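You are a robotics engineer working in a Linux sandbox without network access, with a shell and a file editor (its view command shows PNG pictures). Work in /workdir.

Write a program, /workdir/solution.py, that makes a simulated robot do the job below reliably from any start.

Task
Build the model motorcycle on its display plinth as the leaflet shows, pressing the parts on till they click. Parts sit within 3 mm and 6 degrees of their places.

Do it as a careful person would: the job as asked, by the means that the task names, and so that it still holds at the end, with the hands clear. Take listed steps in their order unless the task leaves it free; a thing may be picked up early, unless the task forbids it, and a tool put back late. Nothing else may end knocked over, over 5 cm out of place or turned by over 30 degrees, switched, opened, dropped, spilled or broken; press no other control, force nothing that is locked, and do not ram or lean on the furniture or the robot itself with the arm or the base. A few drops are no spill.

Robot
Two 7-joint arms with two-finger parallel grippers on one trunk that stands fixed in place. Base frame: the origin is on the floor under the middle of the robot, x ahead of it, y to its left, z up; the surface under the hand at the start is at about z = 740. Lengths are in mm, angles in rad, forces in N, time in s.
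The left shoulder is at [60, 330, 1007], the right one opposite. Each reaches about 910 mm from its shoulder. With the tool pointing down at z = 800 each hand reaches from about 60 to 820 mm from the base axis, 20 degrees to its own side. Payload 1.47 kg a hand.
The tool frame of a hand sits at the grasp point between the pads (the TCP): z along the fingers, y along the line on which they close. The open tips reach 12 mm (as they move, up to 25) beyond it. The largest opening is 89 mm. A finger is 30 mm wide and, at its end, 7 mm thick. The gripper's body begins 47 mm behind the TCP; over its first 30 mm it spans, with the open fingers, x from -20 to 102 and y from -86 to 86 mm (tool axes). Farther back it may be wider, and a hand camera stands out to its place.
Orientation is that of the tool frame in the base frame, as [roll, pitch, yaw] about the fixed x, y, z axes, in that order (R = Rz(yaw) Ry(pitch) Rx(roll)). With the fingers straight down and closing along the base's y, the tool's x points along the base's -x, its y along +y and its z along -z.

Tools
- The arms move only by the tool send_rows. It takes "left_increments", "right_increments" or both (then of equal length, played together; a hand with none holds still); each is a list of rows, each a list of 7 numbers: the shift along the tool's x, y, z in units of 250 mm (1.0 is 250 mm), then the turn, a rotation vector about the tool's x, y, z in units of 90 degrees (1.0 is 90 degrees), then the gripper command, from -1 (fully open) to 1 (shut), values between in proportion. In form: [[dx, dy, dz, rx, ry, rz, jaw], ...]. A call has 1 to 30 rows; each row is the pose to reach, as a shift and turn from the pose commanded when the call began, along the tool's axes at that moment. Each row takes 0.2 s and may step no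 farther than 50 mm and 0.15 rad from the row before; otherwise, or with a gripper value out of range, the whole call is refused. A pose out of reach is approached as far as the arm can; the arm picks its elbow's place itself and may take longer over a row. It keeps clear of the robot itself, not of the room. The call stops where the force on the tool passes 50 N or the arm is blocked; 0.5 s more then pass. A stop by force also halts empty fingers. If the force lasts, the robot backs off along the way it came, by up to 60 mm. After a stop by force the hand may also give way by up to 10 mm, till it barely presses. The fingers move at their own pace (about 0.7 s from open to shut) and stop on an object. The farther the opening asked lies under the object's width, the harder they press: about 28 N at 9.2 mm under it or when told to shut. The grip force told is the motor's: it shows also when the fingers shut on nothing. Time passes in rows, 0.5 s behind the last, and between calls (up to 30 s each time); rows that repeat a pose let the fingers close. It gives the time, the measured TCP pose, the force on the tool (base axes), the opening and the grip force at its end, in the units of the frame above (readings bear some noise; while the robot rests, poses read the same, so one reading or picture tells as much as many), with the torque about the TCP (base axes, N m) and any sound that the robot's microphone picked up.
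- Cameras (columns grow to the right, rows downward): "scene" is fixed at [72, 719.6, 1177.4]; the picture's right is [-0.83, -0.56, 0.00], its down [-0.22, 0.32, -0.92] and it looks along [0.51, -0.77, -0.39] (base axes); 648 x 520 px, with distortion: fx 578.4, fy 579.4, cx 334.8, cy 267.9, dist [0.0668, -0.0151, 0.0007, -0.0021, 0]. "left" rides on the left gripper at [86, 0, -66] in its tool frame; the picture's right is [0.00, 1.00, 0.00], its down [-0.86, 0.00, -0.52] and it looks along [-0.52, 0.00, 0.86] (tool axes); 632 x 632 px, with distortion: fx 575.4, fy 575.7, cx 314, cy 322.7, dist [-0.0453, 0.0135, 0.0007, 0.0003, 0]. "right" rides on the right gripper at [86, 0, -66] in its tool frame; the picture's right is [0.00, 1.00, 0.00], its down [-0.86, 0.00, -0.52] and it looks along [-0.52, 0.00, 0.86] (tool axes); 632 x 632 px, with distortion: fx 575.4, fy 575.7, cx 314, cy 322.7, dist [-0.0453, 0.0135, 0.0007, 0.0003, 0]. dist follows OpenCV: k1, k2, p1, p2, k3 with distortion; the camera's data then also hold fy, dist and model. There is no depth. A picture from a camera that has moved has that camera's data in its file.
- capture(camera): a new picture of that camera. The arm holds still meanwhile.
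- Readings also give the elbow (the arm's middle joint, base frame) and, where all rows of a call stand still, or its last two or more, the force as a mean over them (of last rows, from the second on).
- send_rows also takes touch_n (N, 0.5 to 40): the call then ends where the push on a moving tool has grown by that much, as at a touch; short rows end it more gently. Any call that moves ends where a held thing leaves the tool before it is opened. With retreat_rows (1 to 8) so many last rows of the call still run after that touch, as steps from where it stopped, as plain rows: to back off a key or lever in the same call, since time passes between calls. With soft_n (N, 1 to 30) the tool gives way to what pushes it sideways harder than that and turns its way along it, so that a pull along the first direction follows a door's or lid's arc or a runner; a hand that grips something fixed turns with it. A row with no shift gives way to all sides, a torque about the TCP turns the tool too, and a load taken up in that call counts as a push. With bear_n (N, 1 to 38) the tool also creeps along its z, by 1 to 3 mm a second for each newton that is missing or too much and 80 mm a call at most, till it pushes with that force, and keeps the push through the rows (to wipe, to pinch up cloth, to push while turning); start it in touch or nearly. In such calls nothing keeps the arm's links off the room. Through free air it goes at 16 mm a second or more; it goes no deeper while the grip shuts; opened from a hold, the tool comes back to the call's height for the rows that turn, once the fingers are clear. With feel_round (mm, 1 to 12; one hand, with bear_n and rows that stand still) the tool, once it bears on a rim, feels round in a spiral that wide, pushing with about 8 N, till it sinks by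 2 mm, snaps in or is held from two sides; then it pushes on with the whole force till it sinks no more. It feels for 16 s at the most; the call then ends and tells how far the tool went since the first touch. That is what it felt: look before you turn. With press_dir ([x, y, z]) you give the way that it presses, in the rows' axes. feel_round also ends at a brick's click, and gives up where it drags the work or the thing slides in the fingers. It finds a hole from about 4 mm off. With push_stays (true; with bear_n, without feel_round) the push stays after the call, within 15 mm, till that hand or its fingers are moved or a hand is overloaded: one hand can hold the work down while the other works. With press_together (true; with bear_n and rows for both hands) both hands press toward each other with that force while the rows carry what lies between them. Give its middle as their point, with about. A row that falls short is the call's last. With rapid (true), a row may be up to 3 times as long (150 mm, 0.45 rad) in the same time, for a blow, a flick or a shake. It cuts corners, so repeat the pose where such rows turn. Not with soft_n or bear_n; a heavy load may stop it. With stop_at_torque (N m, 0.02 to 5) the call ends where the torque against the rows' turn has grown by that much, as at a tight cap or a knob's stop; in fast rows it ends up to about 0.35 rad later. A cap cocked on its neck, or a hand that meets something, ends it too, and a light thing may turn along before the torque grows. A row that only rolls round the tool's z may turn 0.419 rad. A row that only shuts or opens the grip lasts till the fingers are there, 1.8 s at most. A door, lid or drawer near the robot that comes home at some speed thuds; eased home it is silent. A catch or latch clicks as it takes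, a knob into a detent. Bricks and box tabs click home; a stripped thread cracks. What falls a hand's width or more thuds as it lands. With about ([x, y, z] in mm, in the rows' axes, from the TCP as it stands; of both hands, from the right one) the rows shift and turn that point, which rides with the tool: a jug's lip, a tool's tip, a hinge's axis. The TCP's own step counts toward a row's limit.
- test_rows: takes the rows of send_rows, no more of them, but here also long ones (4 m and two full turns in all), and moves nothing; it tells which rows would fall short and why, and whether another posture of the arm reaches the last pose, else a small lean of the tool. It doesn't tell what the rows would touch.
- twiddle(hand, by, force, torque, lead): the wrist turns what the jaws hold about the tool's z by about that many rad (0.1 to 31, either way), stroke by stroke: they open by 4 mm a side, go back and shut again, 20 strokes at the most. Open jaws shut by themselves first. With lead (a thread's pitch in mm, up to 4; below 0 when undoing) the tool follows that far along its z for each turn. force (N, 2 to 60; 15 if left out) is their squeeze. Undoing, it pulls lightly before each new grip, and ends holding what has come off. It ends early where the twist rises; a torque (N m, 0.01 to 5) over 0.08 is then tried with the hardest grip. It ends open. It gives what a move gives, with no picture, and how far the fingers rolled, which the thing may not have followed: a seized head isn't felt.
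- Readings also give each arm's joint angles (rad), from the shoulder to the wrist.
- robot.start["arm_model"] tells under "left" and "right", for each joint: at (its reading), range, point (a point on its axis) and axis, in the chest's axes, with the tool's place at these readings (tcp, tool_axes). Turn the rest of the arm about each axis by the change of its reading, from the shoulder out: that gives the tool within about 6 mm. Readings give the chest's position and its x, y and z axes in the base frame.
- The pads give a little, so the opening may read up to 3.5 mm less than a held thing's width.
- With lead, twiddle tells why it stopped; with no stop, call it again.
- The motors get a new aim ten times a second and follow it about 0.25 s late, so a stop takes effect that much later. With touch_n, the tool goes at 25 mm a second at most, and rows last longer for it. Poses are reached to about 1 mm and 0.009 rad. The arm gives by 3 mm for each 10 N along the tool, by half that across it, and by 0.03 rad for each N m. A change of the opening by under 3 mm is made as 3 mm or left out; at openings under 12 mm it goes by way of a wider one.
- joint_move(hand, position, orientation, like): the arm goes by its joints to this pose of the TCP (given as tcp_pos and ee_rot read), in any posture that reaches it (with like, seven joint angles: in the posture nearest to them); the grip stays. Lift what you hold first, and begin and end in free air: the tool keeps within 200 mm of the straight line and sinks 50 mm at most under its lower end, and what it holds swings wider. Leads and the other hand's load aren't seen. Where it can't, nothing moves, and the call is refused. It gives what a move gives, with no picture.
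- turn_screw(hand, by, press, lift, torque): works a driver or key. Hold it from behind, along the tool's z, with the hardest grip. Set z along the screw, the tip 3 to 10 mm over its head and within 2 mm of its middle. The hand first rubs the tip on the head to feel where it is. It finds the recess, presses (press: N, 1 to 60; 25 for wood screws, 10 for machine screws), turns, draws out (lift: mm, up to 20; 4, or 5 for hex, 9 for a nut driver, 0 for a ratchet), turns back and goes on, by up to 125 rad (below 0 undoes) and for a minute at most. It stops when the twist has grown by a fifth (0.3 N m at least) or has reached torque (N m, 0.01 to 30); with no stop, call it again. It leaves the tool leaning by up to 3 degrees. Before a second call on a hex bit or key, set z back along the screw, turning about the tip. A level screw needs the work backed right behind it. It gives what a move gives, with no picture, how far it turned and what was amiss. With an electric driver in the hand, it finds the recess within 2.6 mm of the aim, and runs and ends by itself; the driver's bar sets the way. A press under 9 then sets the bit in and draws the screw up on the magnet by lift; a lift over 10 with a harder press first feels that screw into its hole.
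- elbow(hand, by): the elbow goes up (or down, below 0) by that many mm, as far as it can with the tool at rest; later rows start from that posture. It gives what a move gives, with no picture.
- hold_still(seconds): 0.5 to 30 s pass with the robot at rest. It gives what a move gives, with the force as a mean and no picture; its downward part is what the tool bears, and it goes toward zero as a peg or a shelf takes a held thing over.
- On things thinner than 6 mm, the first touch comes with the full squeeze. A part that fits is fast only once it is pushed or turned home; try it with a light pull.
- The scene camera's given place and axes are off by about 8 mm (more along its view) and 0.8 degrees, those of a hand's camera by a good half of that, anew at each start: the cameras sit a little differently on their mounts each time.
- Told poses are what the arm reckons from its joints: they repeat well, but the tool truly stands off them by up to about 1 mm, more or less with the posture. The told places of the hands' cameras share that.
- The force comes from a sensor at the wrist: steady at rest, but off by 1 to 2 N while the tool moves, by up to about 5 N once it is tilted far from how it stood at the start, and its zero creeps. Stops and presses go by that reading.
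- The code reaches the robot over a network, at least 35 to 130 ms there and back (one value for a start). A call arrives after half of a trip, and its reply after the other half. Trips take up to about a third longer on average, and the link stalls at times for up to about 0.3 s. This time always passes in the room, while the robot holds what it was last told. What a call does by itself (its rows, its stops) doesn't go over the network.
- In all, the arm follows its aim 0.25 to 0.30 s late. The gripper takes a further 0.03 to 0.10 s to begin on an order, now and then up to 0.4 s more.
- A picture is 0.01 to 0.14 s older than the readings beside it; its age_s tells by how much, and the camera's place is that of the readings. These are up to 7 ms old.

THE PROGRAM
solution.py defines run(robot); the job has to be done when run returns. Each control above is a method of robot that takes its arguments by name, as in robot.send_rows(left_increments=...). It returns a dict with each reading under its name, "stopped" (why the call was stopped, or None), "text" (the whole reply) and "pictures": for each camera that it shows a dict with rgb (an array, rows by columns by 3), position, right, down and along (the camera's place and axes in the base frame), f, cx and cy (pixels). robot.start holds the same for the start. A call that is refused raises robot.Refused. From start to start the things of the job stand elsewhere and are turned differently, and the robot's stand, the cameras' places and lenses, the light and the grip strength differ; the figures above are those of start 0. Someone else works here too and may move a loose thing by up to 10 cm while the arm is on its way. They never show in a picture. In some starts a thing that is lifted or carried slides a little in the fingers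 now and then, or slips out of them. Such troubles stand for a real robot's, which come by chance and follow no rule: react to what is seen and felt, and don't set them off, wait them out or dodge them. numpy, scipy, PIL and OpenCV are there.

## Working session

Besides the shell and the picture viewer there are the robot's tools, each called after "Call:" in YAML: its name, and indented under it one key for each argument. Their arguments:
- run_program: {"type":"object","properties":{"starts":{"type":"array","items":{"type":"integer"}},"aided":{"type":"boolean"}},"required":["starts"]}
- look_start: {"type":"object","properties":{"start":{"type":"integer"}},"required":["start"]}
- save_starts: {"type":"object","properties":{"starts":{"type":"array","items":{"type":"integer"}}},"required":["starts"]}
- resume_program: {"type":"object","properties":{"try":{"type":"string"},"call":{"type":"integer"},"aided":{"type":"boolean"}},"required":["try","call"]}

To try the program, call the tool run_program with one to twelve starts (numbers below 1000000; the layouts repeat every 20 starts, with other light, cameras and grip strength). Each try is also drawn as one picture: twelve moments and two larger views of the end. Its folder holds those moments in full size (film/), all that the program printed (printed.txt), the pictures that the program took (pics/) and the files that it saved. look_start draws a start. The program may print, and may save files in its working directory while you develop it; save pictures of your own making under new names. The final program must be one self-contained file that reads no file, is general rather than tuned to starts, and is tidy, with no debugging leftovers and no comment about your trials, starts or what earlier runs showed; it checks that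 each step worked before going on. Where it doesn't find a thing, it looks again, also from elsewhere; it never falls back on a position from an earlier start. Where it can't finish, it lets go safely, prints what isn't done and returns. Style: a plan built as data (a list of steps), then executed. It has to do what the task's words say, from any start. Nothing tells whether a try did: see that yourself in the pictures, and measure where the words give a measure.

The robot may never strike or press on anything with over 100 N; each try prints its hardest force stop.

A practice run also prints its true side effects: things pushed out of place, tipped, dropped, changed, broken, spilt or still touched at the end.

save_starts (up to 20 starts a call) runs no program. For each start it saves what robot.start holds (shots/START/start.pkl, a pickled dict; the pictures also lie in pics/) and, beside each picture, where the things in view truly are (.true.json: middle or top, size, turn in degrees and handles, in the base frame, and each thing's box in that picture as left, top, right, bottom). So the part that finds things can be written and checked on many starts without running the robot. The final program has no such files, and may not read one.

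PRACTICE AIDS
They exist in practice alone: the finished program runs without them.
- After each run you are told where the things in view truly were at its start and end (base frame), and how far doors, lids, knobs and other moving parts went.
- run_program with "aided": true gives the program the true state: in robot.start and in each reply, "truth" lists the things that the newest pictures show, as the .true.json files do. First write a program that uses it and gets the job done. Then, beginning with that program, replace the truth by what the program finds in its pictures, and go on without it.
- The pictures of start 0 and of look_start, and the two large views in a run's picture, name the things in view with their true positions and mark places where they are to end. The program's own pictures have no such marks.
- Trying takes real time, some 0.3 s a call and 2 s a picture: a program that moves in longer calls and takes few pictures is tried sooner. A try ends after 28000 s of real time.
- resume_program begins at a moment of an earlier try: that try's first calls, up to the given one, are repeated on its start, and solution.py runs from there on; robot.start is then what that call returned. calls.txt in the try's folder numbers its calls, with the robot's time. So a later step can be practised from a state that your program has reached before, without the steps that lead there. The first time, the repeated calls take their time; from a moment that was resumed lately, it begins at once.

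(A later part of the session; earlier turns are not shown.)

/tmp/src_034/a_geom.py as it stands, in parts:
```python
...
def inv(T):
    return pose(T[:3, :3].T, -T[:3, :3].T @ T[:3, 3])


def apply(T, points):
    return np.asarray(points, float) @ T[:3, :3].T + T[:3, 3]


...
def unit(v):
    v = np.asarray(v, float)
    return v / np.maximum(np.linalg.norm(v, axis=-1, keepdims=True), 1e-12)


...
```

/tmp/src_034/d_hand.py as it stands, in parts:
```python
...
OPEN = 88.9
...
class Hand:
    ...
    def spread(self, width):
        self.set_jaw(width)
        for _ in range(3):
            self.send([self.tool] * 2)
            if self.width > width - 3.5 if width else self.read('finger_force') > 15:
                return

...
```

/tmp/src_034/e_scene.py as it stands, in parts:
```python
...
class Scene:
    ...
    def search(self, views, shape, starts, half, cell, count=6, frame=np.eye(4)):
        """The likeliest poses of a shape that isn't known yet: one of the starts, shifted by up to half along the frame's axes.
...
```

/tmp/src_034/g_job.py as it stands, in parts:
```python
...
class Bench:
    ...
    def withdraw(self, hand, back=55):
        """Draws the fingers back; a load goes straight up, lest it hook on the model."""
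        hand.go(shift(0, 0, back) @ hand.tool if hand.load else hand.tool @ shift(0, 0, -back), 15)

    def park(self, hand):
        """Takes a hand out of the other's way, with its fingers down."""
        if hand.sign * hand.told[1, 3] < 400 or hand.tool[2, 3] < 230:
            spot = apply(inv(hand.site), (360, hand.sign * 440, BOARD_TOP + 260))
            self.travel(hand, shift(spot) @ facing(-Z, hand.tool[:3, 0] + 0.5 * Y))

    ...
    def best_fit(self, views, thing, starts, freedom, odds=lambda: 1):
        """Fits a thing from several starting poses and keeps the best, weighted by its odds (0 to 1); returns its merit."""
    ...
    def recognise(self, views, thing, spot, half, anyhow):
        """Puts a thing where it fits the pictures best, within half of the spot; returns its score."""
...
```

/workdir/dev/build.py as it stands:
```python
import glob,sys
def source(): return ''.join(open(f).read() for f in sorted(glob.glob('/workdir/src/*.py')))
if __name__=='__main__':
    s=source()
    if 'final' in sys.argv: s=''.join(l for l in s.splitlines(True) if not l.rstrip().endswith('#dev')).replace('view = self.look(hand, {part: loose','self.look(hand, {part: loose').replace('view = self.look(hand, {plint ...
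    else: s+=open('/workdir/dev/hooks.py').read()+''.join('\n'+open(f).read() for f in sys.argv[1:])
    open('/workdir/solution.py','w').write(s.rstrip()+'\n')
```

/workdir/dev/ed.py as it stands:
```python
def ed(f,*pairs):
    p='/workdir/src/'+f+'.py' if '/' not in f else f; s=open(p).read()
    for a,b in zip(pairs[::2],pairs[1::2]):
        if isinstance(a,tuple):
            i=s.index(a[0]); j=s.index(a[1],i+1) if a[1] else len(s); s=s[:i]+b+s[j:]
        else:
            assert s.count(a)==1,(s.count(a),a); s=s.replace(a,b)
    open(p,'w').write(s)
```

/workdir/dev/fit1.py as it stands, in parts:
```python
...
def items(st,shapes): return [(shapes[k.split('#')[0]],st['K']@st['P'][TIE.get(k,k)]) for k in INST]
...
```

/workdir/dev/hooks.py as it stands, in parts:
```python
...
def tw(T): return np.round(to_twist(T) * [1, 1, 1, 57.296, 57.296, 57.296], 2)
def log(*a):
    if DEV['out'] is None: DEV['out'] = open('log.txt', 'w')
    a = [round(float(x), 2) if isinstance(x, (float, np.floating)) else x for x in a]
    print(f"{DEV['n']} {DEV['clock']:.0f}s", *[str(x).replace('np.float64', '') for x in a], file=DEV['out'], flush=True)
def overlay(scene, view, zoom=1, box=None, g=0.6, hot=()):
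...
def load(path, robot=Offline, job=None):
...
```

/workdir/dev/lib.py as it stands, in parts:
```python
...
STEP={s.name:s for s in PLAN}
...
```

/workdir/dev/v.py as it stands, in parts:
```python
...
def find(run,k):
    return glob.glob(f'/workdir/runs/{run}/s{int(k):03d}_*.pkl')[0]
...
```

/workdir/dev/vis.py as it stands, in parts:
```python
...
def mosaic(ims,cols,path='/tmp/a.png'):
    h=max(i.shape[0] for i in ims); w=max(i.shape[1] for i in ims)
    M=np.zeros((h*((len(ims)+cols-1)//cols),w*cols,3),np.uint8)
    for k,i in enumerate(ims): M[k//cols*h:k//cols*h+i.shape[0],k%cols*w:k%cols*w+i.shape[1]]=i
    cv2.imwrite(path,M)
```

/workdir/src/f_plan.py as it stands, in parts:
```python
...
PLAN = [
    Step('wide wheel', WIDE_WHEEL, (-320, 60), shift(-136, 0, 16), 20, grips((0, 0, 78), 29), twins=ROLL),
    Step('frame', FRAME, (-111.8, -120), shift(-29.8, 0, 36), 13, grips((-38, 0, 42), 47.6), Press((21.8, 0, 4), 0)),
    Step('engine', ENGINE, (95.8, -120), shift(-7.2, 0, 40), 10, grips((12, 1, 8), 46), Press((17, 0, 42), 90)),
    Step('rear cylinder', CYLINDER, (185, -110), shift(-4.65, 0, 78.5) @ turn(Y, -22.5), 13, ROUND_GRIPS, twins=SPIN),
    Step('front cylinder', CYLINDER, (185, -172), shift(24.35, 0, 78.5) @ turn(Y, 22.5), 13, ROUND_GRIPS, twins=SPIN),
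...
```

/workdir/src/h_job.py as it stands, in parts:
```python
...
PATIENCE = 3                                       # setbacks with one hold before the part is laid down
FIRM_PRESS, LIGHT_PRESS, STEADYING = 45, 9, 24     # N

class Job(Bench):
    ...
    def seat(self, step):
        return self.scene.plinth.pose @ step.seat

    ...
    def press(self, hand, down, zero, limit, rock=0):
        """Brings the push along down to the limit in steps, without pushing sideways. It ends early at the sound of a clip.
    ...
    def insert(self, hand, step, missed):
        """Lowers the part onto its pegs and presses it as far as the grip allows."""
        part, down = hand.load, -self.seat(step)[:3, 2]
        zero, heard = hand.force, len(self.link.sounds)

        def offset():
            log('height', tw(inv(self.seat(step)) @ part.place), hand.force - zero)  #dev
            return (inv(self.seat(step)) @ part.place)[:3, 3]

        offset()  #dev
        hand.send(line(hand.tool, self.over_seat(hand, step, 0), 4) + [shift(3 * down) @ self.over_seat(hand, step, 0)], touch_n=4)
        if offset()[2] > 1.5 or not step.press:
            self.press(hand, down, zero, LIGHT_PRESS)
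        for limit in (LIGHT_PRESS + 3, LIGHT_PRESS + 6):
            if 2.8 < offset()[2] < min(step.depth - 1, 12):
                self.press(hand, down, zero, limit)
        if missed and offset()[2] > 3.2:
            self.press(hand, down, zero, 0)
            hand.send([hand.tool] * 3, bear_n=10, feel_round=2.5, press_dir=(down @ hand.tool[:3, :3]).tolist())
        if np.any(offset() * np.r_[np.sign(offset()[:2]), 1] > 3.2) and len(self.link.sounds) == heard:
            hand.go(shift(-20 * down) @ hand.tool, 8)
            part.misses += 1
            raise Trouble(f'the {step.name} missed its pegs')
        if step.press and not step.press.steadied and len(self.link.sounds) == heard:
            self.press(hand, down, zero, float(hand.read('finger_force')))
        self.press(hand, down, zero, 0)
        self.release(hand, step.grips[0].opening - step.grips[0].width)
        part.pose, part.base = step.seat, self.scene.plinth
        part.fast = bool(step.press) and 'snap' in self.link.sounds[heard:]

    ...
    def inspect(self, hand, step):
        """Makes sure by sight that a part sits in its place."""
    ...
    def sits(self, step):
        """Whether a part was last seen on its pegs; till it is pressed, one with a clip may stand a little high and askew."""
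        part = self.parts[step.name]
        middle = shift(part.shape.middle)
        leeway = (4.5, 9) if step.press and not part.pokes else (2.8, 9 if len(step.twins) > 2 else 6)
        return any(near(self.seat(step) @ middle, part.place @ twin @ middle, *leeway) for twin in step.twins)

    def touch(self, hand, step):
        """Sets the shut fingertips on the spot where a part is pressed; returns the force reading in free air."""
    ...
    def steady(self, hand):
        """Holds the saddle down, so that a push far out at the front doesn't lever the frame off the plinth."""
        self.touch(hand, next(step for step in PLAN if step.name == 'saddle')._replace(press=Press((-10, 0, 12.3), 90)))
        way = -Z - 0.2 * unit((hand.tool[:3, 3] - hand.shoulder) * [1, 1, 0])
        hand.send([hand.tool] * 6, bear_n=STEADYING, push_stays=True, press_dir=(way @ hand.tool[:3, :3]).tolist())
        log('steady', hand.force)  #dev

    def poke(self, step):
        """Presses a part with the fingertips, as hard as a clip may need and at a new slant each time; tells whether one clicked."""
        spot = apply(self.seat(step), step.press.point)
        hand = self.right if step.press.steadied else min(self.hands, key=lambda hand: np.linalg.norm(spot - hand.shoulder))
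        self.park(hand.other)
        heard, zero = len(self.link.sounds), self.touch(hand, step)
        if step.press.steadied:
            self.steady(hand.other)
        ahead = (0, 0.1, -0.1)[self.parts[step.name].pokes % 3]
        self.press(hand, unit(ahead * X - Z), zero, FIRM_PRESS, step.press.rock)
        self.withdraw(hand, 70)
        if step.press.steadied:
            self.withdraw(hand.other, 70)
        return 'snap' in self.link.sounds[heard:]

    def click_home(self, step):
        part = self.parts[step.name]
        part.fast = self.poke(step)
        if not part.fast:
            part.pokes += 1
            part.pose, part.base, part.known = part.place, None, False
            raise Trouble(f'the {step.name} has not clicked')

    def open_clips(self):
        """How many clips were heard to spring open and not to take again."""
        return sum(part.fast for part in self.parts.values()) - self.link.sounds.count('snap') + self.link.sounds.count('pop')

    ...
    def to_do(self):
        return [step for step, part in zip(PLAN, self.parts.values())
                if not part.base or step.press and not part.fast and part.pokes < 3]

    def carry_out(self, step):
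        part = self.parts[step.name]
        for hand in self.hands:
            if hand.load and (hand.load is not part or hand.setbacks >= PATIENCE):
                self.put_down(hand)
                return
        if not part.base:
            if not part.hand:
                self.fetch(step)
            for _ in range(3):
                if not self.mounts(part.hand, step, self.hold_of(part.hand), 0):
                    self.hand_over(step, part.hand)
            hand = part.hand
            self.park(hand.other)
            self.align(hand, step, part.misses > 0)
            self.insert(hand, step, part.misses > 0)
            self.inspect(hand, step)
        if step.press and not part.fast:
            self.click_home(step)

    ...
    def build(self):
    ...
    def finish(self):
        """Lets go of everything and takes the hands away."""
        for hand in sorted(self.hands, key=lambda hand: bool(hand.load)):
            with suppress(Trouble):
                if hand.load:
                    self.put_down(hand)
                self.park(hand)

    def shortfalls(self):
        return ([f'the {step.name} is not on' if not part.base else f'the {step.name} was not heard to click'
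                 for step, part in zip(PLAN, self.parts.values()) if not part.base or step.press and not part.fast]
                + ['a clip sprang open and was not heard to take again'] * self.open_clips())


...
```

```bash
cd /workdir; cat src/e_scene.py; cat dev/lib.py; cat dev/v.py
```

```text
# ---------------------------------------------------------------- the scene

COARSE = ((24, 12), (14, 6), (7, 3), (4, 1.4), (3, 0.8))    # (pixels searched, pixels of doubt) for each round of a fit
FINE = COARSE[2:]
ARM_DOUBT = (0.5, 0.5, 0.5, 0.0012, 0.0012, 0.0012)
SURE, LIKELY, MAYBE, ABSENT = 0.72, 0.52, 0.42, 0.3         # scores of a fit
FIN_WORTH = 0.25                                            # one cooling fin looks like the next, so they count for less


class Thing:
    """A rigid body. Its pose is in the board's frame, in its base's once it is mounted, or in the tool's while it is held."""

    def __init__(self, name, solids, T, twins=(np.eye(4),)):
        self.name, self.shape, self.home, self.pose, self.twins = name, Shape(solids), T, T, twins
        self.hand = self.base = None
        self.known, self.fast, self.picks, self.finned = True, False, [], 'fins' in self.shape.paints
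        self.score = self.seen = self.misses = self.pokes = self.alarms = 0

    @property
    def place(self):
        return self.hand.tool @ self.pose if self.hand else self.base.pose @ self.pose if self.base else self.pose

    @property
    def shown(self):
        return self.known and (not self.base or self.base.known)

    @property
    def evidence(self):
        return max(0.01, self.score - ABSENT) * np.sqrt(self.seen)

    @property
    def middle(self):
        return apply(self.place, self.shape.middle)

    def turns(self, anyhow):
        """The ways in which the thing may lie: on a flat top, or anyhow."""
        step = np.clip(500 / self.shape.radius, *((14, 22) if anyhow else (2, 12)))
        tilts = [np.eye(4)] + self.shape.rests(self.twins)
        if anyhow:
            z, ups = np.linspace(1, -1, int(41000 / step ** 2)), [Z]
            angle = 2.4 * np.arange(len(z))
            for up in np.c_[np.sqrt(1 - z * z) * np.cos(angle), np.sqrt(1 - z * z) * np.sin(angle), z]:
                if (np.array(self.twins)[:, :3, :3] @ up @ np.transpose(ups)).max() < np.cos(np.radians(0.7 * step)):
                    ups.append(up)
            tilts += [inv(facing(up)) for up in ups]
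        return [turn(Z, a) @ T for T in tilts for a in np.arange(0, 360, step)]


def loose(thing, doubt):
    """The freedom of a thing to shift, and to turn about its middle."""
    return shift(apply(thing.pose, thing.shape.middle)), doubt


def camera(view):
    return inv(view.hand.mean_site) @ view.told @ view.error @ view.hand.mount


class Scene:
    def __init__(self):
        self.board, self.plinth = Thing('board', BOARD, np.eye(4)), Thing('plinth', PLINTH, np.eye(4))
        self.things = [self.board, self.plinth] + [Thing('stand', solids, np.eye(4)) for solids in STANDS]
        self.leaflet = Shape(LEAFLET)
        self.floors = [(Shape(TABLE), np.eye(4)), (self.board.shape, np.eye(4))]

    def in_view(self, view):
        """The known things that may show in a picture, with their poses in the camera's frame."""
        back, shown = inv(camera(view)), {}
        for thing in self.things:
            T = inv(view.hand.mount) @ thing.pose if thing.hand is view.hand else back @ thing.place
            centre = apply(T, thing.shape.middle)
            if thing.shown and np.abs(centre[:2]).max() < 0.6 * centre[2] + 1.2 * thing.shape.radius:
                shown[thing] = T
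        return shown

    def covers(self, view, shown):
        fingers = gripper(inv(view.hand.mount), view.width, FINGER_SHADOW)[:2]
        tool, width = view.other
        other = gripper(inv(tool @ view.hand.mount), width, FINGER_SHADOW) if np.linalg.norm(tool[:3, 3]) < 300 else []
        return [(thing.shape, T) for thing, T in shown.items()] + fingers + other

    def fit(self, views, free, levels=FINE, doubt=ARM_DOUBT, calibrate=False, only=None):
        """Moves the free things, and the cameras a little, till the models' edges lie on those in the pictures.

        free maps a thing to (frame, doubt): how far it may shift and turn along that frame's axes. With calibrate,
        the place of the camera on the hand and that of the board are found too. Each thing gets a score, the
        share of its edges that the pictures bear out, and the number of its edge points that were seen."""
        hand = views[0].hand
        doubts = {**{view: doubt for view in views}, **{thing: d for thing, (_, d) in free.items()}}
        if calibrate:
            doubts.update(site=(20, 20, 10, 0.01, 0.01, 0.05), mount=(6, 6, 8, 0.01, 0.01, 0.01))
        slot = {key: slice(6 * k, 6 * k + 6) for k, key in enumerate(doubts)}
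        stiff = np.concatenate(list(doubts.values())).clip(1e-5) ** -2.0
        total = np.zeros(len(stiff))
        for reach, spread in levels:
            found = []
            for view in views:
                shown = self.in_view(view)
                covers, far = self.covers(view, shown), 150 + 2.0 * abs(camera(view)[2, 3])
                for thing, T in shown.items():
                    if only and thing not in only:
                        continue
                    pick, pixels, normal, slope = view.edges(thing.shape, T, covers, 8 if thing is self.board else 3.5, coarse=spread > 2)
                    points = apply(T, thing.shape.points[pick])
                    near = points[:, 2] < far
                    if near.sum() < 4:
                        continue
                    frames = {}
                    if thing in free:
                        frames[thing] = 1, T @ inv(thing.pose) @ free[thing][0]
                    if thing.base in free:
                        frames[thing.base] = 1, inv(camera(view)) @ free[thing.base][0]
                    if thing.hand is not view.hand:
                        frames[view] = -1, inv(view.hand.mount)
                    if calibrate:
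                        frames.update(site=(1, inv(camera(view))), mount=(-1, np.eye(4)))
                    J = np.zeros((near.sum(), len(stiff)))
                    for key, (sign, frame) in frames.items():
                        pull = sign * slope[near] @ frame[:3, :3]
                        J[:, slot[key]] = np.c_[pull, np.cross(apply(inv(frame), points[near]), pull)]
                    worth = np.where(thing.shape.paint[pick[near]] == 'fins', FIN_WORTH, 1)
                    found.append((thing, J, *view.steps(pixels[near], normal[near], reach), worth))
            for thing in only or self.things:
                thing.score, thing.seen = 0.0, 0
            if not found:
                return
            J, where, strength = (np.vstack([entry[k] for entry in found]) for k in (1, 2, 3))
            change = np.zeros(len(stiff))
            for _ in range(6):
                offset, weight = match(where, strength, J @ change, spread)
                weighted = J.T * weight / (4 * spread ** 2 + 1)
                change = np.linalg.solve(weighted @ J + np.diag(stiff), weighted @ offset - stiff * total)
            total += change
            for view in views:
                view.error = view.error @ from_twist(change[slot[view]])
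            for thing, (frame, _) in free.items():
                thing.pose = frame @ from_twist(change[slot[thing]]) @ inv(frame) @ thing.pose
            if calibrate:
                hand.site = hand.mean_site = hand.mean_site @ from_twist(change[slot['site']])
                hand.mount = hand.mount @ from_twist(change[slot['mount']])
        weight = match(where, strength, J @ change, 1.2)[1]
        owner = np.concatenate([[id(entry[0])] * len(entry[1]) for entry in found])
        worth = np.concatenate([entry[4] for entry in found])
        for thing in {entry[0] for entry in found}:
            mine = worth * (owner == id(thing))
            thing.score, thing.seen = weight @ mine / (mine.sum() + 5) / 0.8, mine.sum()

    def search(self, views, shape, starts, half, cell, count=6, frame=np.eye(4)):
        """The likeliest poses of a shape that isn't known yet: one of the starts, shifted by up to half along the frame's axes.

        The edges in each picture are drawn out through a grid of cells, through which the shape's own edges are then slid."""
        hull = shape.vertices[ConvexHull(shape.vertices).vertices]
        corners = np.vstack([(apply(T, hull).min(0), apply(T, hull).max(0)) for T in starts])
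        steps = np.round(np.divide(half, cell)).astype(int)
        origin, window = corners.min(0) - steps * cell, 2 * steps + 1
        counts = (np.ptp(corners, axis=0) / cell).astype(int) + window + 1
        layer = origin + np.moveaxis(np.indices([*counts[:2], 1]), 0, -1)[:, :, 0] * cell
        volumes = []
        for view in views:
            back = inv(camera(view)) @ frame
            scale = view.f[0] / max(80, apply(back, corners.mean(0))[2])
            maps = np.round(100 * self.unexplained(view, 0.5 * cell * scale)).astype(np.int8)
            maps[:, 0, 0] = 0
            volume = np.zeros((8, counts[2], *counts[:2]), np.int8)
            for k in range(counts[2]):
                pixels = view.project(apply(back, layer + k * cell * Z))
                u, v = np.moveaxis(np.where(view.inside(pixels)[..., None], pixels + 0.5, 0).astype(int), -1, 0)
                volume[:, k] = maps[:, v, u]
            volume = np.lib.stride_tricks.sliding_window_view(volume, np.roll(window, 1), (1, 2, 3))
            volumes.append((view, back, np.clip(shape.radius * scale / 8, 4, 20), volume))
        found = []
        for T in starts:
            total = np.zeros(np.roll(window, 1), np.float32)
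            for view, back, spacing, volume in volumes:
                pick, _, normal, _ = view.edges(shape, back @ T, [(shape, back @ T)], spacing, -400)
                i, j, k = np.round((apply(T, shape.points[pick]) - origin) / cell - steps).astype(int).T
                total += volume[direction(normal), k, i, j].sum(0, dtype=np.int32) * spacing
            k, i, j = np.unravel_index(total.argmax(), total.shape)
            found.append((total.max(), shift(((i, j, k) - steps) * cell) @ T))
        chosen = []
        for _, T in sorted(found, key=lambda entry: -entry[0])[:40 * count]:
            if len(chosen) < count and all(shape.clearance(apply(inv(U) @ T, hull)).max() > 1.2 * cell for U in chosen):
                chosen.append(T)
        return chosen

    def unexplained(self, view, slack):
        """The picture's edges as evidence for or against a thing that isn't known yet: none on the edges of known things, little on their faces."""
        weight = np.ones(view.size[::-1], np.float32)
        shown = self.in_view(view)
        covers, maps = self.covers(view, shown), view.ridges(slack) - 0.2
        for k, (shape, T) in enumerate(covers):
            if shape not in (self.board.shape, self.plinth.shape):
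                for corners in shape.corners:
                    rim = cv2.convexHull(view.project(apply(T, corners)).astype(np.int32))
                    cv2.fillConvexPoly(weight, rim, 0.4 if k < len(shown) else 0)
        known = np.zeros(maps.shape, np.uint8)
        for shape, T in covers:
            _, pixels, normal, _ = view.edges(shape, T, covers, 2)
            for near in (-1, 0, 1):
                known[(direction(normal) + near) % 8, pixels[:, 1].astype(int), pixels[:, 0].astype(int)] = 1
        disc = np.ones((2 * round(slack) + 7,) * 2, np.uint8)
        return maps * weight * [1 - cv2.dilate(mask, disc) for mask in known]

    def credible(self, thing, views, maps):
        """Whether a thing can be where it seems: resting on something, inside nothing, and with edges of its own."""
        body, others = [(thing.shape, thing.pose)], self.obstacles(thing)
        inner = np.resize(thing.shape.centres, (len(thing.shape.cloud) // 8, 3))
        points = apply(thing.pose, np.r_[thing.shape.cloud, inner])
        if (gap(body, self.floors) < -3.5 or gap(body, self.floors + others) > 3.5 or thing.middle[1] > 160
                or sum((shape.clearance(apply(inv(T), points), 2) < -2.5).mean() for shape, T in others) > 0.04):
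            return False
        own = []
        for view, evidence in zip(views, maps):
            covers = self.covers(view, self.in_view(view))
            _, pixels, normal, _ = view.edges(thing.shape, inv(camera(view)) @ thing.pose, covers)
            own += list(evidence[direction(normal), pixels[:, 1].astype(int), pixels[:, 0].astype(int)] != 0)
        return sum(own) > 20 + 0.25 * len(own)

    def heights(self, margin):
        """A map of the highest thing within the margin, in cells of 4 mm, from -800 to 800 mm."""
        grid = np.zeros((400, 400), np.float32)
        grid[:, 232:] = 90
        grid[95:305] = np.maximum(grid[95:305], np.clip((np.arange(400) * 4 - 800 - 130) * 336 / 180, 0, 330))
        for thing in self.things[1:]:
            if thing.known and not thing.hand:
                points = apply(thing.place, thing.shape.cloud)
                np.maximum.at(grid, tuple(np.clip(points[:, :2] / 4 + 200, 0, 399).astype(int).T), points[:, 2])
        return cv2.dilate(grid, cv2.getStructuringElement(cv2.MORPH_ELLIPSE, (2 * int(margin / 4) + 1,) * 2))

    def lifts(self, bodies, poses, margin=14, lowest=0):
        """By how much the bodies, carried to each of the poses, have to be raised to just pass over everything."""
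        cloud = np.vstack([apply(T, shape.cloud[::3]) for shape, T in bodies])
        points = np.array([apply(T, cloud) for T in poses])
        i, j = np.moveaxis(np.clip(points[..., :2] / 4 + 200, 0, 399).astype(int), -1, 0)
        return (self.heights(margin)[i, j].clip(lowest) - points[..., 2]).max(1)

    def obstacles(self, but=None):
        things = [thing for thing in self.things[1:] if thing.shown and thing is not but and not thing.hand]
        return [(thing.shape, thing.place) for thing in things] + [(self.leaflet, np.eye(4))]


import sys,glob,time,pickle,os,json; sys.path.insert(0,'/workdir/dev')
for _f in sorted(glob.glob('/workdir/src/*.py'))+['/workdir/dev/hooks.py']: exec(compile(open(_f).read(),_f,'exec'))
import vis
DEV['out']=sys.stdout; DEV['quiet']=True
STEP={s.name:s for s in PLAN}
class Fake:
    Refused=KeyError
    def __init__(s,n): s.start=pickle.load(open(f'/workdir/shots/{n}/start.pkl','rb'))
def truth(n):
    T={}
    for f in glob.glob(f'/workdir/shots/{n}/pics/*.true.json'):
        d=json.load(open(f)); d=d if isinstance(d,list) else d.get('things',d)
        for t in d: T[t['name']]=t
    return T
def true_site(n):
    f=truth(n%20)['main frame']; return shift(*f['centre'][:2],746)@turn(Z,f['yaw'])@shift(111.8,123,0)
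from lib import *
def find(run,k):
    return glob.glob(f'/workdir/runs/{run}/s{int(k):03d}_*.pkl')[0]
def show(items,zoom=1,box=None,cols=2,raw=False):
    ims=[]; job=None
    for run,k,*which in items:
        job,views=load(find(run,k),job=job)
        for i,v in enumerate(views):
            if which and i not in which: continue
            im=overlay(job.scene,v,zoom,box); cv2.putText(im,f'{run[4:]} {os.path.basename(find(run,k))[1:-4]}',(4,14),0,0.45,(0,255,255),1); ims.append(im)
    vis.mosaic(ims,cols)
if __name__=='__main__':
    a=sys.argv[1:]; zoom=float(os.environ.get('Z',1)); box=eval(os.environ.get('B','None')); items=[]
    for x in a:
        if '_' in x: run=x
        else: items.append((run,*map(int,x.split(','))))
    show(items,zoom,box,int(os.environ.get('C',2)))
def crop(job,v,part,size=320,pad=1.15,lines=True):
    T=job.scene.in_view(v).get(part)
    if T is None: return None
    uv=v.project(apply(T,part.shape.vertices)); c=(uv.min(0)+uv.max(0))/2; r=np.ptp(uv,axis=0).max()/2*pad
    if not v.inside(c): return None
    box=(c[0]-r,c[1]-r,c[0]+r,c[1]+r)
    if lines: return overlay(job.scene,v,size/(2*r),box)
    th=job.scene.things; job.scene.things=[]; im=overlay(job.scene,v,size/(2*r),box); job.scene.things=th; return im
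def rect(job,v,part,o,u,w,ur,wr,k=10,g=0.6,tick=5):
    """rectified picture of the plane through o with axes u (right), w (up) in the part's frame"""
    T=job.scene.in_view(v)[part]; a=np.arange(ur[0],ur[1],1/k); b=np.arange(wr[1],wr[0],-1/k)
    P=np.asarray(o,float)+a[None,:,None]*np.asarray(u,float)+b[:,None,None]*np.asarray(w,float)
    im=cv2.remap(((v.rgb[...,::-1]/255.)**g*255).astype(np.uint8),v.project(apply(T,P)).astype(np.float32),None,cv2.INTER_CUBIC)
    for x in range(int(np.ceil(ur[0]/tick))*tick,int(ur[1]),tick):
        c=int((x-ur[0])*k); cv2.line(im,(c,0),(c,8),(0,0,255)); cv2.putText(im,str(x),(c-8,20),0,0.35,(0,0,255))
        for y in range(int(np.ceil(wr[0]/tick))*tick,int(wr[1]),tick): cv2.circle(im,(c,int((wr[1]-y)*k)),1,(0,0,255),-1)
    for y in range(int(np.ceil(wr[0]/tick))*tick,int(wr[1]),tick):
        c=int((wr[1]-y)*k); cv2.putText(im,str(y),(1,c+4),0,0.35,(0,0,255))
    return im
def row(ims):
    h=max(i.shape[0] for i in ims); return np.hstack([np.pad(i,((0,h-i.shape[0]),(0,4),(0,0))) for i in ims])
def sheet(*rows):
    rows=[row(r) for r in rows]; w=max(r.shape[1] for r in rows); cv2.imwrite('/tmp/a.png',np.vstack([np.pad(r,((0,4),(0,w-r.shape[1]),(0,0))) for r in rows]))
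J=[None]
def get(run,k,name,i=0):
    J[0],vs=load(find(run,k),job=J[0]); return J[0],vs[i],J[0].parts[name]
```

```bash
cd /workdir; awk '/##### right pannier 0/{f=1} /##### left/{f=0} f' runs/034_start90/log.txt | grep -av " short " | cut -c1-170; echo; awk '/##### exhaust 0/{f=1} /##### backb/{f=0} f' runs/034_start96/log.txt | grep -av " short " | cut -c1-170
```

```text
456 591s ##### right pannier 0
461 598s laid left cost 20.0 [ 0.01  0.04  0.   -0.01 -0.01 -0.07] 0.79
464 603s grasped 56.1 56.8 27.1 [ 0.35 -0.3  -0.45 -0.22 -0.03  0.12]
466 604s inhand [ 0.49 -0.16 -0.61  0.05  0.17  0.04] 0.79 plinth [-0.83  0.5  -0.01] 0.0
469 608s inhand [ 0.07 -0.   -0.08  0.04 -0.03  0.03] 0.78 plinth [-0.83  0.43  0.01] 0.7
469 608s at [-0.64 -1.94 74.6   0.52  0.27 -0.01]
471 610s inhand [-0.06 -0.    0.14  0.02  0.06  0.06] 0.74 plinth [-0.01 -0.65 -0.32] 0.43
471 610s TROUBLE the plinth is no longer where it was
486 627s == saved s090_locate_plinth.pkl cpu 51 MB 257
486 627s recognise plinth 140 False 306 0.85 [ 1.67  1.97 25.05] [-0. -0.  1.]
499 654s == saved s091_close_plinth.pkl cpu 66 MB 257
499 654s recognise plinth 14 False 306 0.88 [ 1.58  2.04 25.14] [-0. -0.  1.]
499 654s ##### right pannier 1
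504 675s inhand [ 0.05 -0.   -0.14 -0.01 -0.05 -0.04] 0.77 plinth [ 1.52  1.76 -0.19] 0.75
504 675s at [ 1.24 -1.03 72.93 -0.14  0.02  0.07]
506 677s inhand [-0.06  0.01  0.15 -0.01 -0.01  0.03] 0.72 plinth [ 1.53  2.09 -0.04] 0.76
506 677s at [-1.35  0.2  15.19  0.1   0.15 -0.18]
507 678s height [ 0.66 -0.16  7.88  0.04  0.27 -0.18] [0. 0. 0.]
508 680s height [ 1.23  0.33  6.59  0.22 -0.02 -0.18] [-0.1 -0.2  0.3]
508 680s    push 9 [-0.1 -0.2  0.3] 0.0
509 681s    push 9 [0.13 0.29 5.2 ] 0.1
510 682s    push 9 [-0.5  -1.29  8.3 ] 0.2
510 682s height [ 1.13  0.4   6.39  0.16 -0.02 -0.18] [-0.5  -1.29  8.3 ]
510 682s height [ 1.13  0.4   6.39  0.16 -0.02 -0.18] [-0.5  -1.29  8.3 ]
510 682s height [ 1.13  0.4   6.39  0.16 -0.02 -0.18] [-0.5  -1.29  8.3 ]
510 682s height [ 1.13  0.4   6.39  0.16 -0.02 -0.18] [-0.5  -1.29  8.3 ]
511 683s TROUBLE the right pannier missed its pegs
512 685s ##### right pannier 2
515 686s slid? 9.63 1.01 0.78 [ 0.12  0.   -0.21 -0.01 -0.01 -0.06]
515 686s inhand [ 0.08  0.   -0.17  0.    0.02 -0.04] 0.78 plinth [ 1.49  1.78 -0.14] 0.78
515 686s at [ 0.82  0.65 64.21  0.14 -0.13  0.52]
517 689s slid? 7.08 0.99 0.71 [-0.19 -0.04  0.23  0.08 -0.07  0.12]
517 689s inhand [-0.08 -0.02  0.17  0.01  0.02  0.04] 0.72 plinth [ 1.5   2.06 -0.01] 0.74
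517 689s at [-0.73  1.17 15.22  0.22  0.13 -0.3 ]
518 691s height [-0.07 -0.98  7.97 -0.24 -0.1  -0.29] [0. 0. 0.]
519 693s height [-0.24  0.79 -0.58  0.33  0.13  0.22] [-0.  -0.2  0.4]
519 693s    push 9 [-0.  -0.2  0.4] 0.0
520 694s    push 9 [-1.6  -0.97  5.9 ] 0.3
521 695s    push 9 [-1.1  -1.39  8.6 ] 0.3
521 695s height [-0.31  0.82 -0.85  0.56  0.25  0.22] [-1.1  -1.39  8.6 ]
521 695s height [-0.31  0.82 -0.85  0.56  0.25  0.22] [-1.1  -1.39  8.6 ]
521 695s height [-0.31  0.82 -0.85  0.56  0.25  0.22] [-1.1  -1.39  8.6 ]
521 695s height [-0.31  0.82 -0.85  0.56  0.25  0.22] [-1.1  -1.39  8.6 ]
521 695s height [-0.31  0.82 -0.85  0.56  0.25  0.22] [-1.1  -1.39  8.6 ]
521 695s    push 0 [-1.1  -1.39  8.6 ] 0.0
522 696s    push 0 [0.43 0.78 2.7 ] -0.2
525 699s after [-0.08 -0.45 -0.62 -0.31  0.08  0.14] 0.74 plinth [ 1.48  2.04 -0.03]
525 699s == saved s098_right_pannier.pkl cpu 84 MB 257

182 234s ##### exhaust 0
187 242s laid left cost 0.0 [ 0.04  0.04  0.03 -0.07  0.04  0.02] 0.71
190 246s grasped 5.6 5.8 26.8 [0.89 0.22 0.13 0.19 0.21 0.11]
192 248s slid? 9.83 1.01 0.7 [ 0.27 -0.08 -0.26  0.97 -0.84  0.03]
192 248s inhand [-0.03 -0.07 -0.18  0.66 -0.25 -0.3 ] 0.69 plinth [-0.28 -0.03  0.1 ] 0.0
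195 251s inhand [-0.03  0.15 -0.08  0.28  0.12  0.23] 0.81 plinth [-0.21 -0.01  0.13] 0.85
195 251s at [ -1.3    0.64 101.68   0.14   0.07  -0.16]
197 253s slid? 3.43 2.59 0.81 [ 1.82  0.48 -2.18  1.35  0.27 -5.05]
197 253s inhand [ 1.77  0.84 -2.18  1.35  0.27 -5.05] 0.8 plinth [-0.19 -0.03  0.09] 0.62
197 253s at [ 0.76  0.98 18.48  1.33  0.97  4.83]
201 259s inhand [ 0.08 -0.02 -0.09 -0.2   0.05  0.54] 0.8 plinth [-0.17 -0.03  0.07] 0.63
201 259s at [ 0.07 -0.35 15.78 -0.13 -0.03 -0.49]
202 260s height [ 0.4   0.17  8.38 -0.13 -0.03  0.02] [0. 0. 0.]
203 261s height [ 0.77  0.57  4.48 -0.13 -0.03  0.14] [ 0.15  0.81 -0.  ]
203 261s    push 9 [ 0.15  0.81 -0.  ] 0.0
204 262s    push 9 [1.68 1.91 5.4 ] 0.6
205 263s    push 9 [0.85 0.66 8.7 ] 1.0
205 263s height [ 1.    0.72  3.48 -0.29  0.03  0.25] [0.85 0.66 8.7 ]
205 263s    push 12 [0.85 0.66 8.7 ] 0.0
206 264s    push 12 [-0.1  -0.19 11.  ] 0.1
206 264s height [ 1.03  0.81  3.38 -0.18 -0.01  0.25] [-0.1  -0.19 11.  ]
206 264s    push 15 [-0.1  -0.19 11.  ] 0.0
207 266s    push 15 [-1.12 -1.85 14.8 ] 0.0
207 266s height [ 0.94  0.85  3.4  -0.15  0.1   0.25] [-1.12 -1.85 14.8 ]
207 266s height [ 0.94  0.85  3.4  -0.15  0.1   0.25] [-1.12 -1.85 14.8 ]
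208 267s TROUBLE the exhaust missed its pegs
209 268s ##### exhaust 1
212 270s slid? 12.69 1.02 0.82 [-2.23 -0.29  1.89 -0.07  0.08  1.84]
212 270s inhand [-0.92 -0.51  0.64 -0.47 -0.45  1.69] 0.81 plinth [0.05 0.17 0.06] 0.87
212 270s at [  0.03   0.69 100.71  -0.58  -0.46  -1.5 ]
214 273s slid? 8.49 1.03 0.81 [ 1.81  0.37 -1.49 -0.24 -0.32 -0.19]
214 273s inhand [ 0.29  0.04  0.04 -0.09  0.08 -0.22] 0.8 plinth [0.06 0.15 0.02] 0.63
214 273s at [ 0.47  1.07 16.77  0.29 -0.08  0.3 ]
215 276s height [ 0.13 -0.58  8.52 -0.18 -0.23 -0.33] [0. 0. 0.]
216 277s height [ 0.05  0.62  4.   -0.17  0.19  0.3 ] [0.35 0.82 0.5 ]
216 277s    push 9 [0.35 0.82 0.5 ] 0.0
217 278s    push 9 [0.64 0.85 5.5 ] 0.8
218 279s    push 9 [1.28 1.79 7.5 ] 0.8
218 279s height [ 0.31  0.57  3.15 -0.35  0.    0.3 ] [1.28 1.79 7.5 ]
218 279s    push 12 [1.28 1.79 7.5 ] 0.0
219 280s    push 12 [-0.41 -0.3  12.8 ] 0.2
219 280s height [ 0.43  0.87  2.95 -0.24 -0.03  0.3 ] [-0.41 -0.3  12.8 ]
219 280s    push 15 [-0.41 -0.3  12.8 ] 0.0
220 281s    push 15 [-1.24 -1.55 14.6 ] 0.0
220 281s height [ 0.52  1.01  2.97 -0.21  0.08  0.3 ] [-1.24 -1.55 14.6 ]
220 281s height [ 0.52  1.01  2.97 -0.21  0.08  0.3 ] [-1.24 -1.55 14.6 ]
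220 281s height [ 0.52  1.01  2.97 -0.21  0.08  0.3 ] [-1.24 -1.55 14.6 ]
220 281s    push 26.8 [-1.24 -1.55 14.6 ] 0.0
221 282s    push 26.8 [-2.19 -2.5  21.  ] 0.1
222 283s    push 26.8 [-1.07 -1.33 24.1 ] 0.5
223 284s    call send_rows {} {'heard': 'snap'}
223 284s    push 26.8 [-2.23 -2.09 26.5 ] 1.3
223 284s    push 0 [-2.23 -2.09 26.5 ] 0.0
224 285s    push 0 [3.77 4.03 0.9 ] -0.2
227 289s after [-0.47  0.33 -1.14  1.35  0.37  0.79] 0.68 plinth [0.08 0.2  0.03]
227 289s == saved s044_exhaust.pkl cpu 53 MB 272
```

```bash
cd /workdir; for f in runs/0[123]*/log.txt; do grep -a -B1 "missed its pegs" $f | grep -av "^--" | paste - - | sed -e "s|^|${f:5:11} |" | cut -c1-170; done | tail -20; python - <<'E'
import glob,re,collections
H=collections.defaultdict(list)
for f in sorted(glob.glob('/workdir/runs/03[24]*/log.txt')+glob.glob('/workdir/runs/024*/log.txt')):
    name=None;last=None
    for l in open(f,errors='ignore'):
        if '#####' in l: name=l.split('##### ')[1].rsplit(' ',1)[0]
        m=re.search(r'height \[(.*?)\]',l)
        if m: last=float(m[1].split()[2])
        if ' after [' in l: H[name].append(last)
for k,v in H.items(): print(k.ljust(15),sorted(round(x,1) for x in v))
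E
```

```text
018_start1/ 99 131s height [ 1.53  0.42  9.68  0.25  0.25 -0.27] [-0.75  0.74  7.6 ]	100 132s TROUBLE the rear cylinder missed its pegs
018_start11 100 137s height [ 0.82  0.18 11.86  0.29  0.39 -0.27] [-1.91 -0.68  8.5 ]	101 138s TROUBLE the rear cylinder missed its pegs
018_start11 170 230s height [ 0.18 -0.2   3.76  0.1  -0.1  -0.09] [ 1.65 -2.72  7.01]	171 231s TROUBLE the backbone missed its pegs
018_start11 324 431s height [ 0.09  0.3   5.24  0.21  0.21 -0.03] [ 1.07 -1.19  9.4 ]	325 432s TROUBLE the lamp missed its pegs
018_start6/ 121 170s height [ 0.03 -0.42 12.05  0.62  0.28  0.02] [-3.5  -0.05  7.6 ]	122 171s TROUBLE the rear cylinder missed its pegs
024_start48 253 150s height [ 0.24  0.16  8.69  0.14 -0.37 -0.36] [ 0.49 -0.58 13.1 ]	254 151s TROUBLE the engine missed its pegs
024_start48 353 274s height [-0.05  0.1   8.02  0.3   0.12  0.19] [-1.82 -2.55  9.4 ]	354 275s TROUBLE the exhaust missed its pegs
024_start52 530 664s height [ 0.92 -0.35 10.64 -0.03 -0.45 -0.1 ] [0.78 0.94 7.3 ]	531 666s TROUBLE the fork missed its pegs
034_start90 510 682s height [ 1.13  0.4   6.39  0.16 -0.02 -0.18] [-0.5  -1.29  8.3 ]	511 683s TROUBLE the right pannier missed its pegs
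034_start96 207 266s height [ 0.94  0.85  3.4  -0.15  0.1   0.25] [-1.12 -1.85 14.8 ]	208 267s TROUBLE the exhaust missed its pegs
wide wheel      [-0.9, -0.6, -0.6, -0.5, -0.4, -0.4, -0.3, -0.2, 0.0, -0.0, -0.0, -0.0, -0.0, 0.0, 0.1, 0.1, 0.1, 0.2, 0.3, 0.3, 0.3]
frame           [0.6, 0.7, 0.8, 0.9, 1.1, 1.1, 1.1, 1.2, 1.2, 1.2, 1.2, 1.3, 1.4, 1.5, 1.5, 1.5, 1.5, 1.5, 1.6, 1.7, 3.0]
engine          [1.4, 1.5, 1.5, 1.6, 1.7, 1.7, 1.8, 1.8, 1.9, 1.9, 1.9, 1.9, 1.9, 2.0, 2.0, 2.0, 2.1, 2.2, 2.3, 2.4, 2.4]
rear cylinder   [-0.3, -0.3, -0.2, -0.1, -0.1, 0.0, 0.1, 0.1, 0.1, 0.1, 0.2, 0.2, 0.2, 0.3, 0.3, 0.4, 0.5, 0.5, 0.5, 0.6, 0.6, 0.8]
front cylinder  [-0.9, -0.7, -0.7, -0.6, -0.5, -0.4, -0.3, -0.2, -0.1, -0.1, -0.0, 0.0, 0.0, -0.0, -0.0, 0.2, 0.2, 0.4, 0.4, 0.4, 0.8]
exhaust         [1.2, 1.2, 1.3, 1.4, 1.4, 1.5, 1.6, 1.7, 1.7, 1.8, 1.9, 1.9, 1.9, 1.9, 1.9, 1.9, 1.9, 2.0, 2.0, 2.0, 3.0]
backbone        [-0.1, 0.0, 0.1, 0.2, 0.2, 0.2, 0.3, 0.3, 0.4, 0.5, 0.5, 0.6, 0.7, 0.8, 0.8, 1.0, 1.0, 1.1, 1.2, 1.3, 1.3]
fender          [0.1, 0.2, 0.3, 0.5, 0.6, 0.6, 0.8, 0.8, 0.9, 0.9, 0.9, 1.0, 1.0, 1.0, 1.1, 1.1, 1.2, 1.2, 1.3, 1.3, 1.5]
saddle          [0.3, 0.4, 0.7, 0.8, 0.9, 0.9, 1.0, 1.1, 1.1, 1.2, 1.2, 1.2, 1.3, 1.3, 1.4, 1.4, 1.4, 1.4, 1.4, 1.4, 1.5]
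tank            [0.6, 0.6, 0.9, 1.0, 1.0, 1.0, 1.1, 1.1, 1.1, 1.2, 1.3, 1.3, 1.4, 1.4, 1.4, 1.4, 1.5, 1.6, 1.6, 1.6, 1.6]
narrow wheel    [-0.7, -0.6, -0.6, -0.5, -0.5, -0.5, -0.3, -0.3, -0.2, -0.1, -0.1, 0.0, 0.0, 0.0, 0.1, 0.2, 0.2, 0.3, 0.3, 0.5, 0.8]
fork            [-0.2, 0.1, 0.1, 0.3, 0.6, 0.6, 0.6, 0.7, 0.7, 0.8, 0.9, 0.9, 0.9, 1.0, 1.0, 1.0, 1.1, 1.2, 1.3, 1.4, 1.6]
lamp            [0.4, 0.5, 0.8, 0.9, 1.0, 1.0, 1.0, 1.0, 1.0, 1.0, 1.2, 1.2, 1.2, 1.2, 1.3, 1.3, 1.3, 1.3, 1.4, 1.4, 1.4]
handlebar       [0.2, 0.4, 0.8, 0.8, 0.8, 0.9, 0.9, 1.0, 1.0, 1.1, 1.1, 1.2, 1.2, 1.3, 1.3, 1.3, 1.4, 1.4, 1.4, 1.4, 1.5]
right pannier   [-1.4, -1.3, -1.3, -1.2, -1.0, -1.0, -0.8, -0.7, -0.7, -0.7, -0.7, -0.7, -0.7, -0.7, -0.6, -0.6, -0.5, -0.5, -0.4, -0.3]
left pannier    [-1.5, -1.1, -1.1, -1.1, -0.9, -0.7, -0.7, -0.7, -0.6, -0.5, -0.5, -0.5, -0.4, -0.4, -0.3, -0.3, -0.3, -0.3, -0.2, 0.1]
pillion pad     [-0.9, -0.5, -0.4, -0.2, -0.1, 0.0, 0.1, 0.1, 0.2, 0.2, 0.3, 0.3, 0.3, 0.3, 0.4, 0.4, 0.4, 0.6, 0.6, 0.9]
```

```bash
cd /workdir/dev; python - <<'E'
from ed import ed
ed('h_job',"if missed and offset()[2] > 3.2:","if missed and offset()[2] > 3.8:",
"if np.any(offset() * np.r_[np.sign(offset()[:2]), 1] > 3.2) and len","if (np.abs(offset()[:2]).max() > 3.2 or offset()[2] > 3.8) and len",
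"""        \"\"\"Whether a part was last seen on its pegs; till it is pressed, one with a clip may stand a little high and askew.\"\"\"""",
"""        \"\"\"Whether a part was last seen on its pegs; till it is pressed home, one with a clip may stand a little high and askew.\"\"\"""",
"if step.press and not part.pokes else","if step.press and part.pokes != 2 else",
("    def poke(self, step):","    def open_clips"),
'''    def poke(self, step):
        """Presses a part with the fingertips, as hard as a clip may need and at a new slant each time. With no click, it looks."""
        part, spot = self.parts[step.name], apply(self.seat(step), step.press.point)
        hand = self.right if step.press.steadied else min(self.hands, key=lambda hand: np.linalg.norm(spot - hand.shoulder))
        self.park(hand.other)
        heard, zero = len(self.link.sounds), self.touch(hand, step)
        if step.press.steadied:
            self.steady(hand.other)
        self.press(hand, unit((0, 0.1, -0.1)[part.pokes % 3] * X - Z), zero, FIRM_PRESS, step.press.rock)
        self.withdraw(hand, 70)
        if step.press.steadied:
            self.withdraw(hand.other, 70)
        part.pokes += 1
        part.fast = part.fast or 'snap' in self.link.sounds[heard:]
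        if not part.fast:
            hand.spread(OPEN)
            self.inspect(hand, step)

''',
"part.pokes < 3]","part.pokes < MOST_POKES]",
"            self.click_home(step)","            self.poke(step)",
"FIRM_PRESS, LIGHT_PRESS, STEADYING =","MOST_POKES = 5                                     # presses with the fingertips before a clip is given up\nFIRM_PRESS, LIGHT_PRESS, STEADYING =",
)
ed('h_job',"if step.press and part.pokes != 2 else","if step.press and part.pokes < 2 else")
E
grep -n "pokes" ../src/*.py
```

```text
../src/a_geom.py:254:        spokes = self.vertices[outer.vertices] - np.average([corners.mean(0) for corners in self.corners], 0, volumes)
../src/a_geom.py:256:        for down in sorted(outer.equations[:, :3], key=lambda down: (spokes @ down).max()):
../src/a_geom.py:258:            if ((spokes @ down).max() < (spokes @ rocked.T).max(0).min() + 0.15
../src/e_scene.py:17:        self.score = self.seen = self.misses = self.pokes = self.alarms = 0
../src/h_job.py:339:        leeway = (4.5, 9) if step.press and part.pokes < 2 else (2.8, 9 if len(step.twins) > 2 else 6)
../src/h_job.py:376:        self.press(hand, unit((0, 0.1, -0.1)[part.pokes % 3] * X - Z), zero, FIRM_PRESS, step.press.rock)
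../src/h_job.py:380:        part.pokes += 1
../src/h_job.py:401:                if not part.base or step.press and not part.fast and part.pokes < MOST_POKES]
```

```bash
cd /workdir/dev; python - <<'E'
from ed import ed
ed('h_job',"""        part.pose, part.base = step.seat, self.scene.plinth
        part.fast = bool""","""        part.pose, part.base, part.pokes = step.seat, self.scene.plinth, 0
        part.fast = bool""")
ed('g_job','''    def recognise(self, views, thing, spot, half, anyhow):
        """Puts a thing where it fits the pictures best, within half of the spot; returns its score."""''',
'''    def recognise(self, views, thing, spot, half, anyhow, former):
        """Puts a thing where it fits the pictures best, within half of the spot or about its former pose; returns its score."""''',
".clip(10, 170) / 2",".clip(10, 190) / 2",
"self.best_fit(views, thing, found, lambda","self.best_fit(views, thing, found + [former], lambda",
"last = thing.middle * [1, 1, 0]","former, last = thing.pose, thing.middle * [1, 1, 0]",
"self.recognise(views, thing, spot, 140, anyhow)","self.recognise(views, thing, spot, 140, anyhow, former)",
"self.recognise(close, thing, find, 14, in_any_way)","self.recognise(close, thing, find, 14, in_any_way, former)")
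E
cat > t1.py <<'E'
from v import *
job,views=load(find('034_start98',89)); p=job.parts['handlebar']
t=time.time(); print(job.recognise(views,p,p.middle*[1,1,0],140,False,p.pose),p.seen,time.time()-t, tw(inv(job.seat(STEP['handlebar']))@p.pose))
vis.mosaic([overlay(job.scene,v,0.8,hot=[p]) for v in views],3)
E
python t1.py
```

```text
494 0s recognise handlebar 140 False 235 0.84 [ 68.84   2.48 195.32] [ 0.09 -0.    1.  ]
0.8357774385614251 1107.0 2.4649617671966553 [ 1.55 -0.01  1.16 -0.12 -4.95 -0.22]
```

View /tmp/a.png

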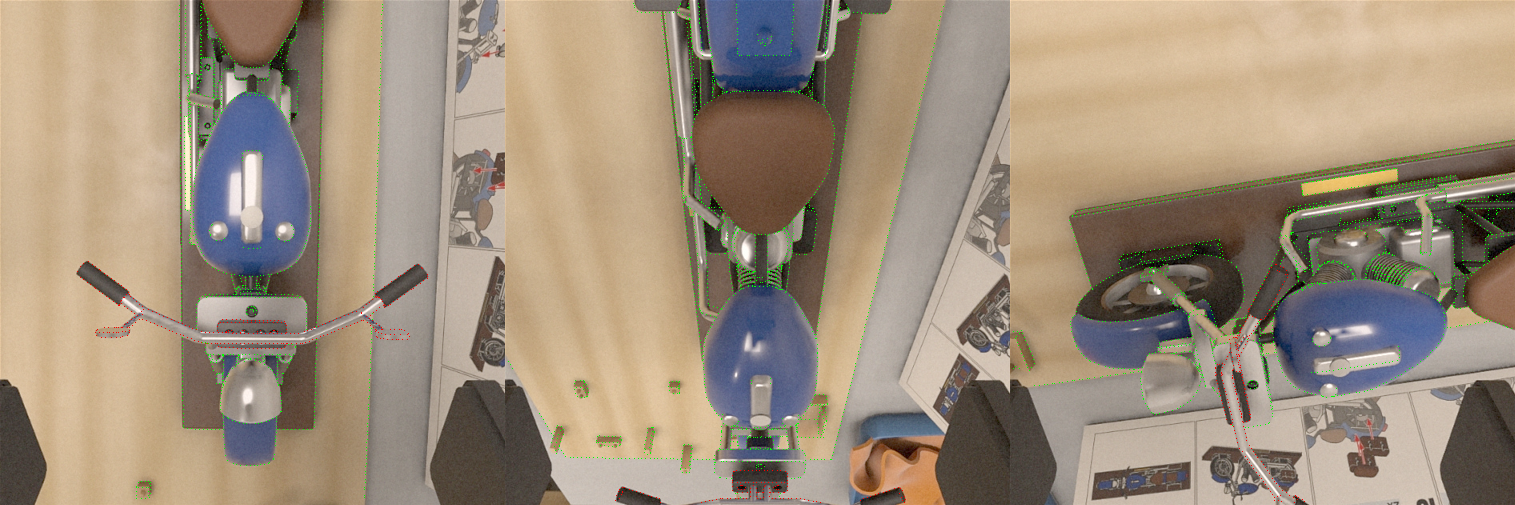

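```bash
cd /workdir/dev; cat > x3.py <<'E'
def run(robot):
    import glob
    job,_=load(glob.glob('/workdir/runs/034_start98/s*_v_handlebar_after.pkl')[0],robot)
    step=next(s for s in PLAN if s.name=='handlebar'); part=job.parts['handlebar']; part.pose=step.seat
    press=job.press; n=[0]
    def mine(hand,down,zero,limit,rock=0):
        if limit==FIRM_PRESS:
            n[0]+=1
            if n[0]<3: limit=16
        press(hand,down,zero,limit,rock)
    job.press=mine
    job.build(); job.finish(); print(job.shortfalls())
E
python build.py x3.py
```

```text
(no output)
```

Call:
resume_program:
  try: "034_start98"
  call: 456

```text
start 98: the program ran to its end; ended at 744 s after 151 calls; force stops 0; side effects: none; picture: runs/040_start98/film.png
truly, at the start (base frame, mm): wide wheel middle [644.0, 295.0, 799.0], turned -85.0 degrees; narrow wheel middle [697.0, -343.0, 799.0], turned -85.0 degrees; finned cylinder middle [517.0, -223.0, 765.0], turned -85.0 degrees; finned cylinder middle [455.0, -228.0, 765.0], turned -85.0 degrees; pillion pad middle [438.0, 237.0, 752.0], turned -85.0 degrees; leather pannier middle [367.0, 327.0, 764.0], turned -85.0 degrees; leather pannier middle [375.0, 232.0, 764.0], turned -85.0 degrees; main frame middle [479.0, 72.0, 796.0], turned -85.0 degrees; engine block middle [500.0, -134.0, 771.0], turned -85.0 degrees; twin exhaust middle [397.0, 45.0, 778.0], turned -85.0 degrees; frame backbone middle [554.0, -373.0, 785.0], turned -85.0 degrees; rear fender middle [529.0, 289.0, 776.0], turned -85.0 degrees; painted tank middle [414.0, -130.0, 760.0], turned -85.0 degrees; rider saddle middle [429.0, 336.0, 752.0], turned -85.0 degrees; front fork middle [627.0, -379.0, 807.0], turned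 -85.0 degrees; round headlamp middle [449.0, -314.0, 771.0], turned -85.0 degrees
truly, at the end (base frame, mm): wide wheel middle [601.0, 107.0, 815.0], turned -85.0 degrees; narrow wheel middle [624.0, -164.0, 815.0], turned -85.0 degrees; finned cylinder middle [612.0, -16.0, 843.0], turned -86.0 degrees; finned cylinder middle [615.0, -61.0, 843.0], turned -88.0 degrees; pillion pad middle [601.0, 98.0, 883.0], turned -85.0 degrees; leather pannier middle [561.0, 108.0, 844.0], turned -85.0 degrees; leather pannier middle [640.0, 114.0, 844.0], turned -85.0 degrees; main frame middle [607.0, 1.0, 832.0], turned -85.0 degrees; engine block middle [613.0, -20.0, 812.0], turned -85.0 degrees; twin exhaust middle [580.0, 11.0, 818.0], turned -85.0 degrees; frame backbone middle [614.0, -39.0, 886.0], turned -85.0 degrees; rear fender middle [601.0, 105.0, 853.0], turned -85.0 degrees; painted tank middle [615.0, -50.0, 898.0], turned -85.0 degrees; rider saddle middle [607.0, 37.0, 871.0], turned -85.0 degrees; front fork middle [623.0, -153.0, 865.0], turned -85.0 degrees; pullback handlebar middle [619.0, -99.0, 941.0], turned -85.0 degrees
[]
```

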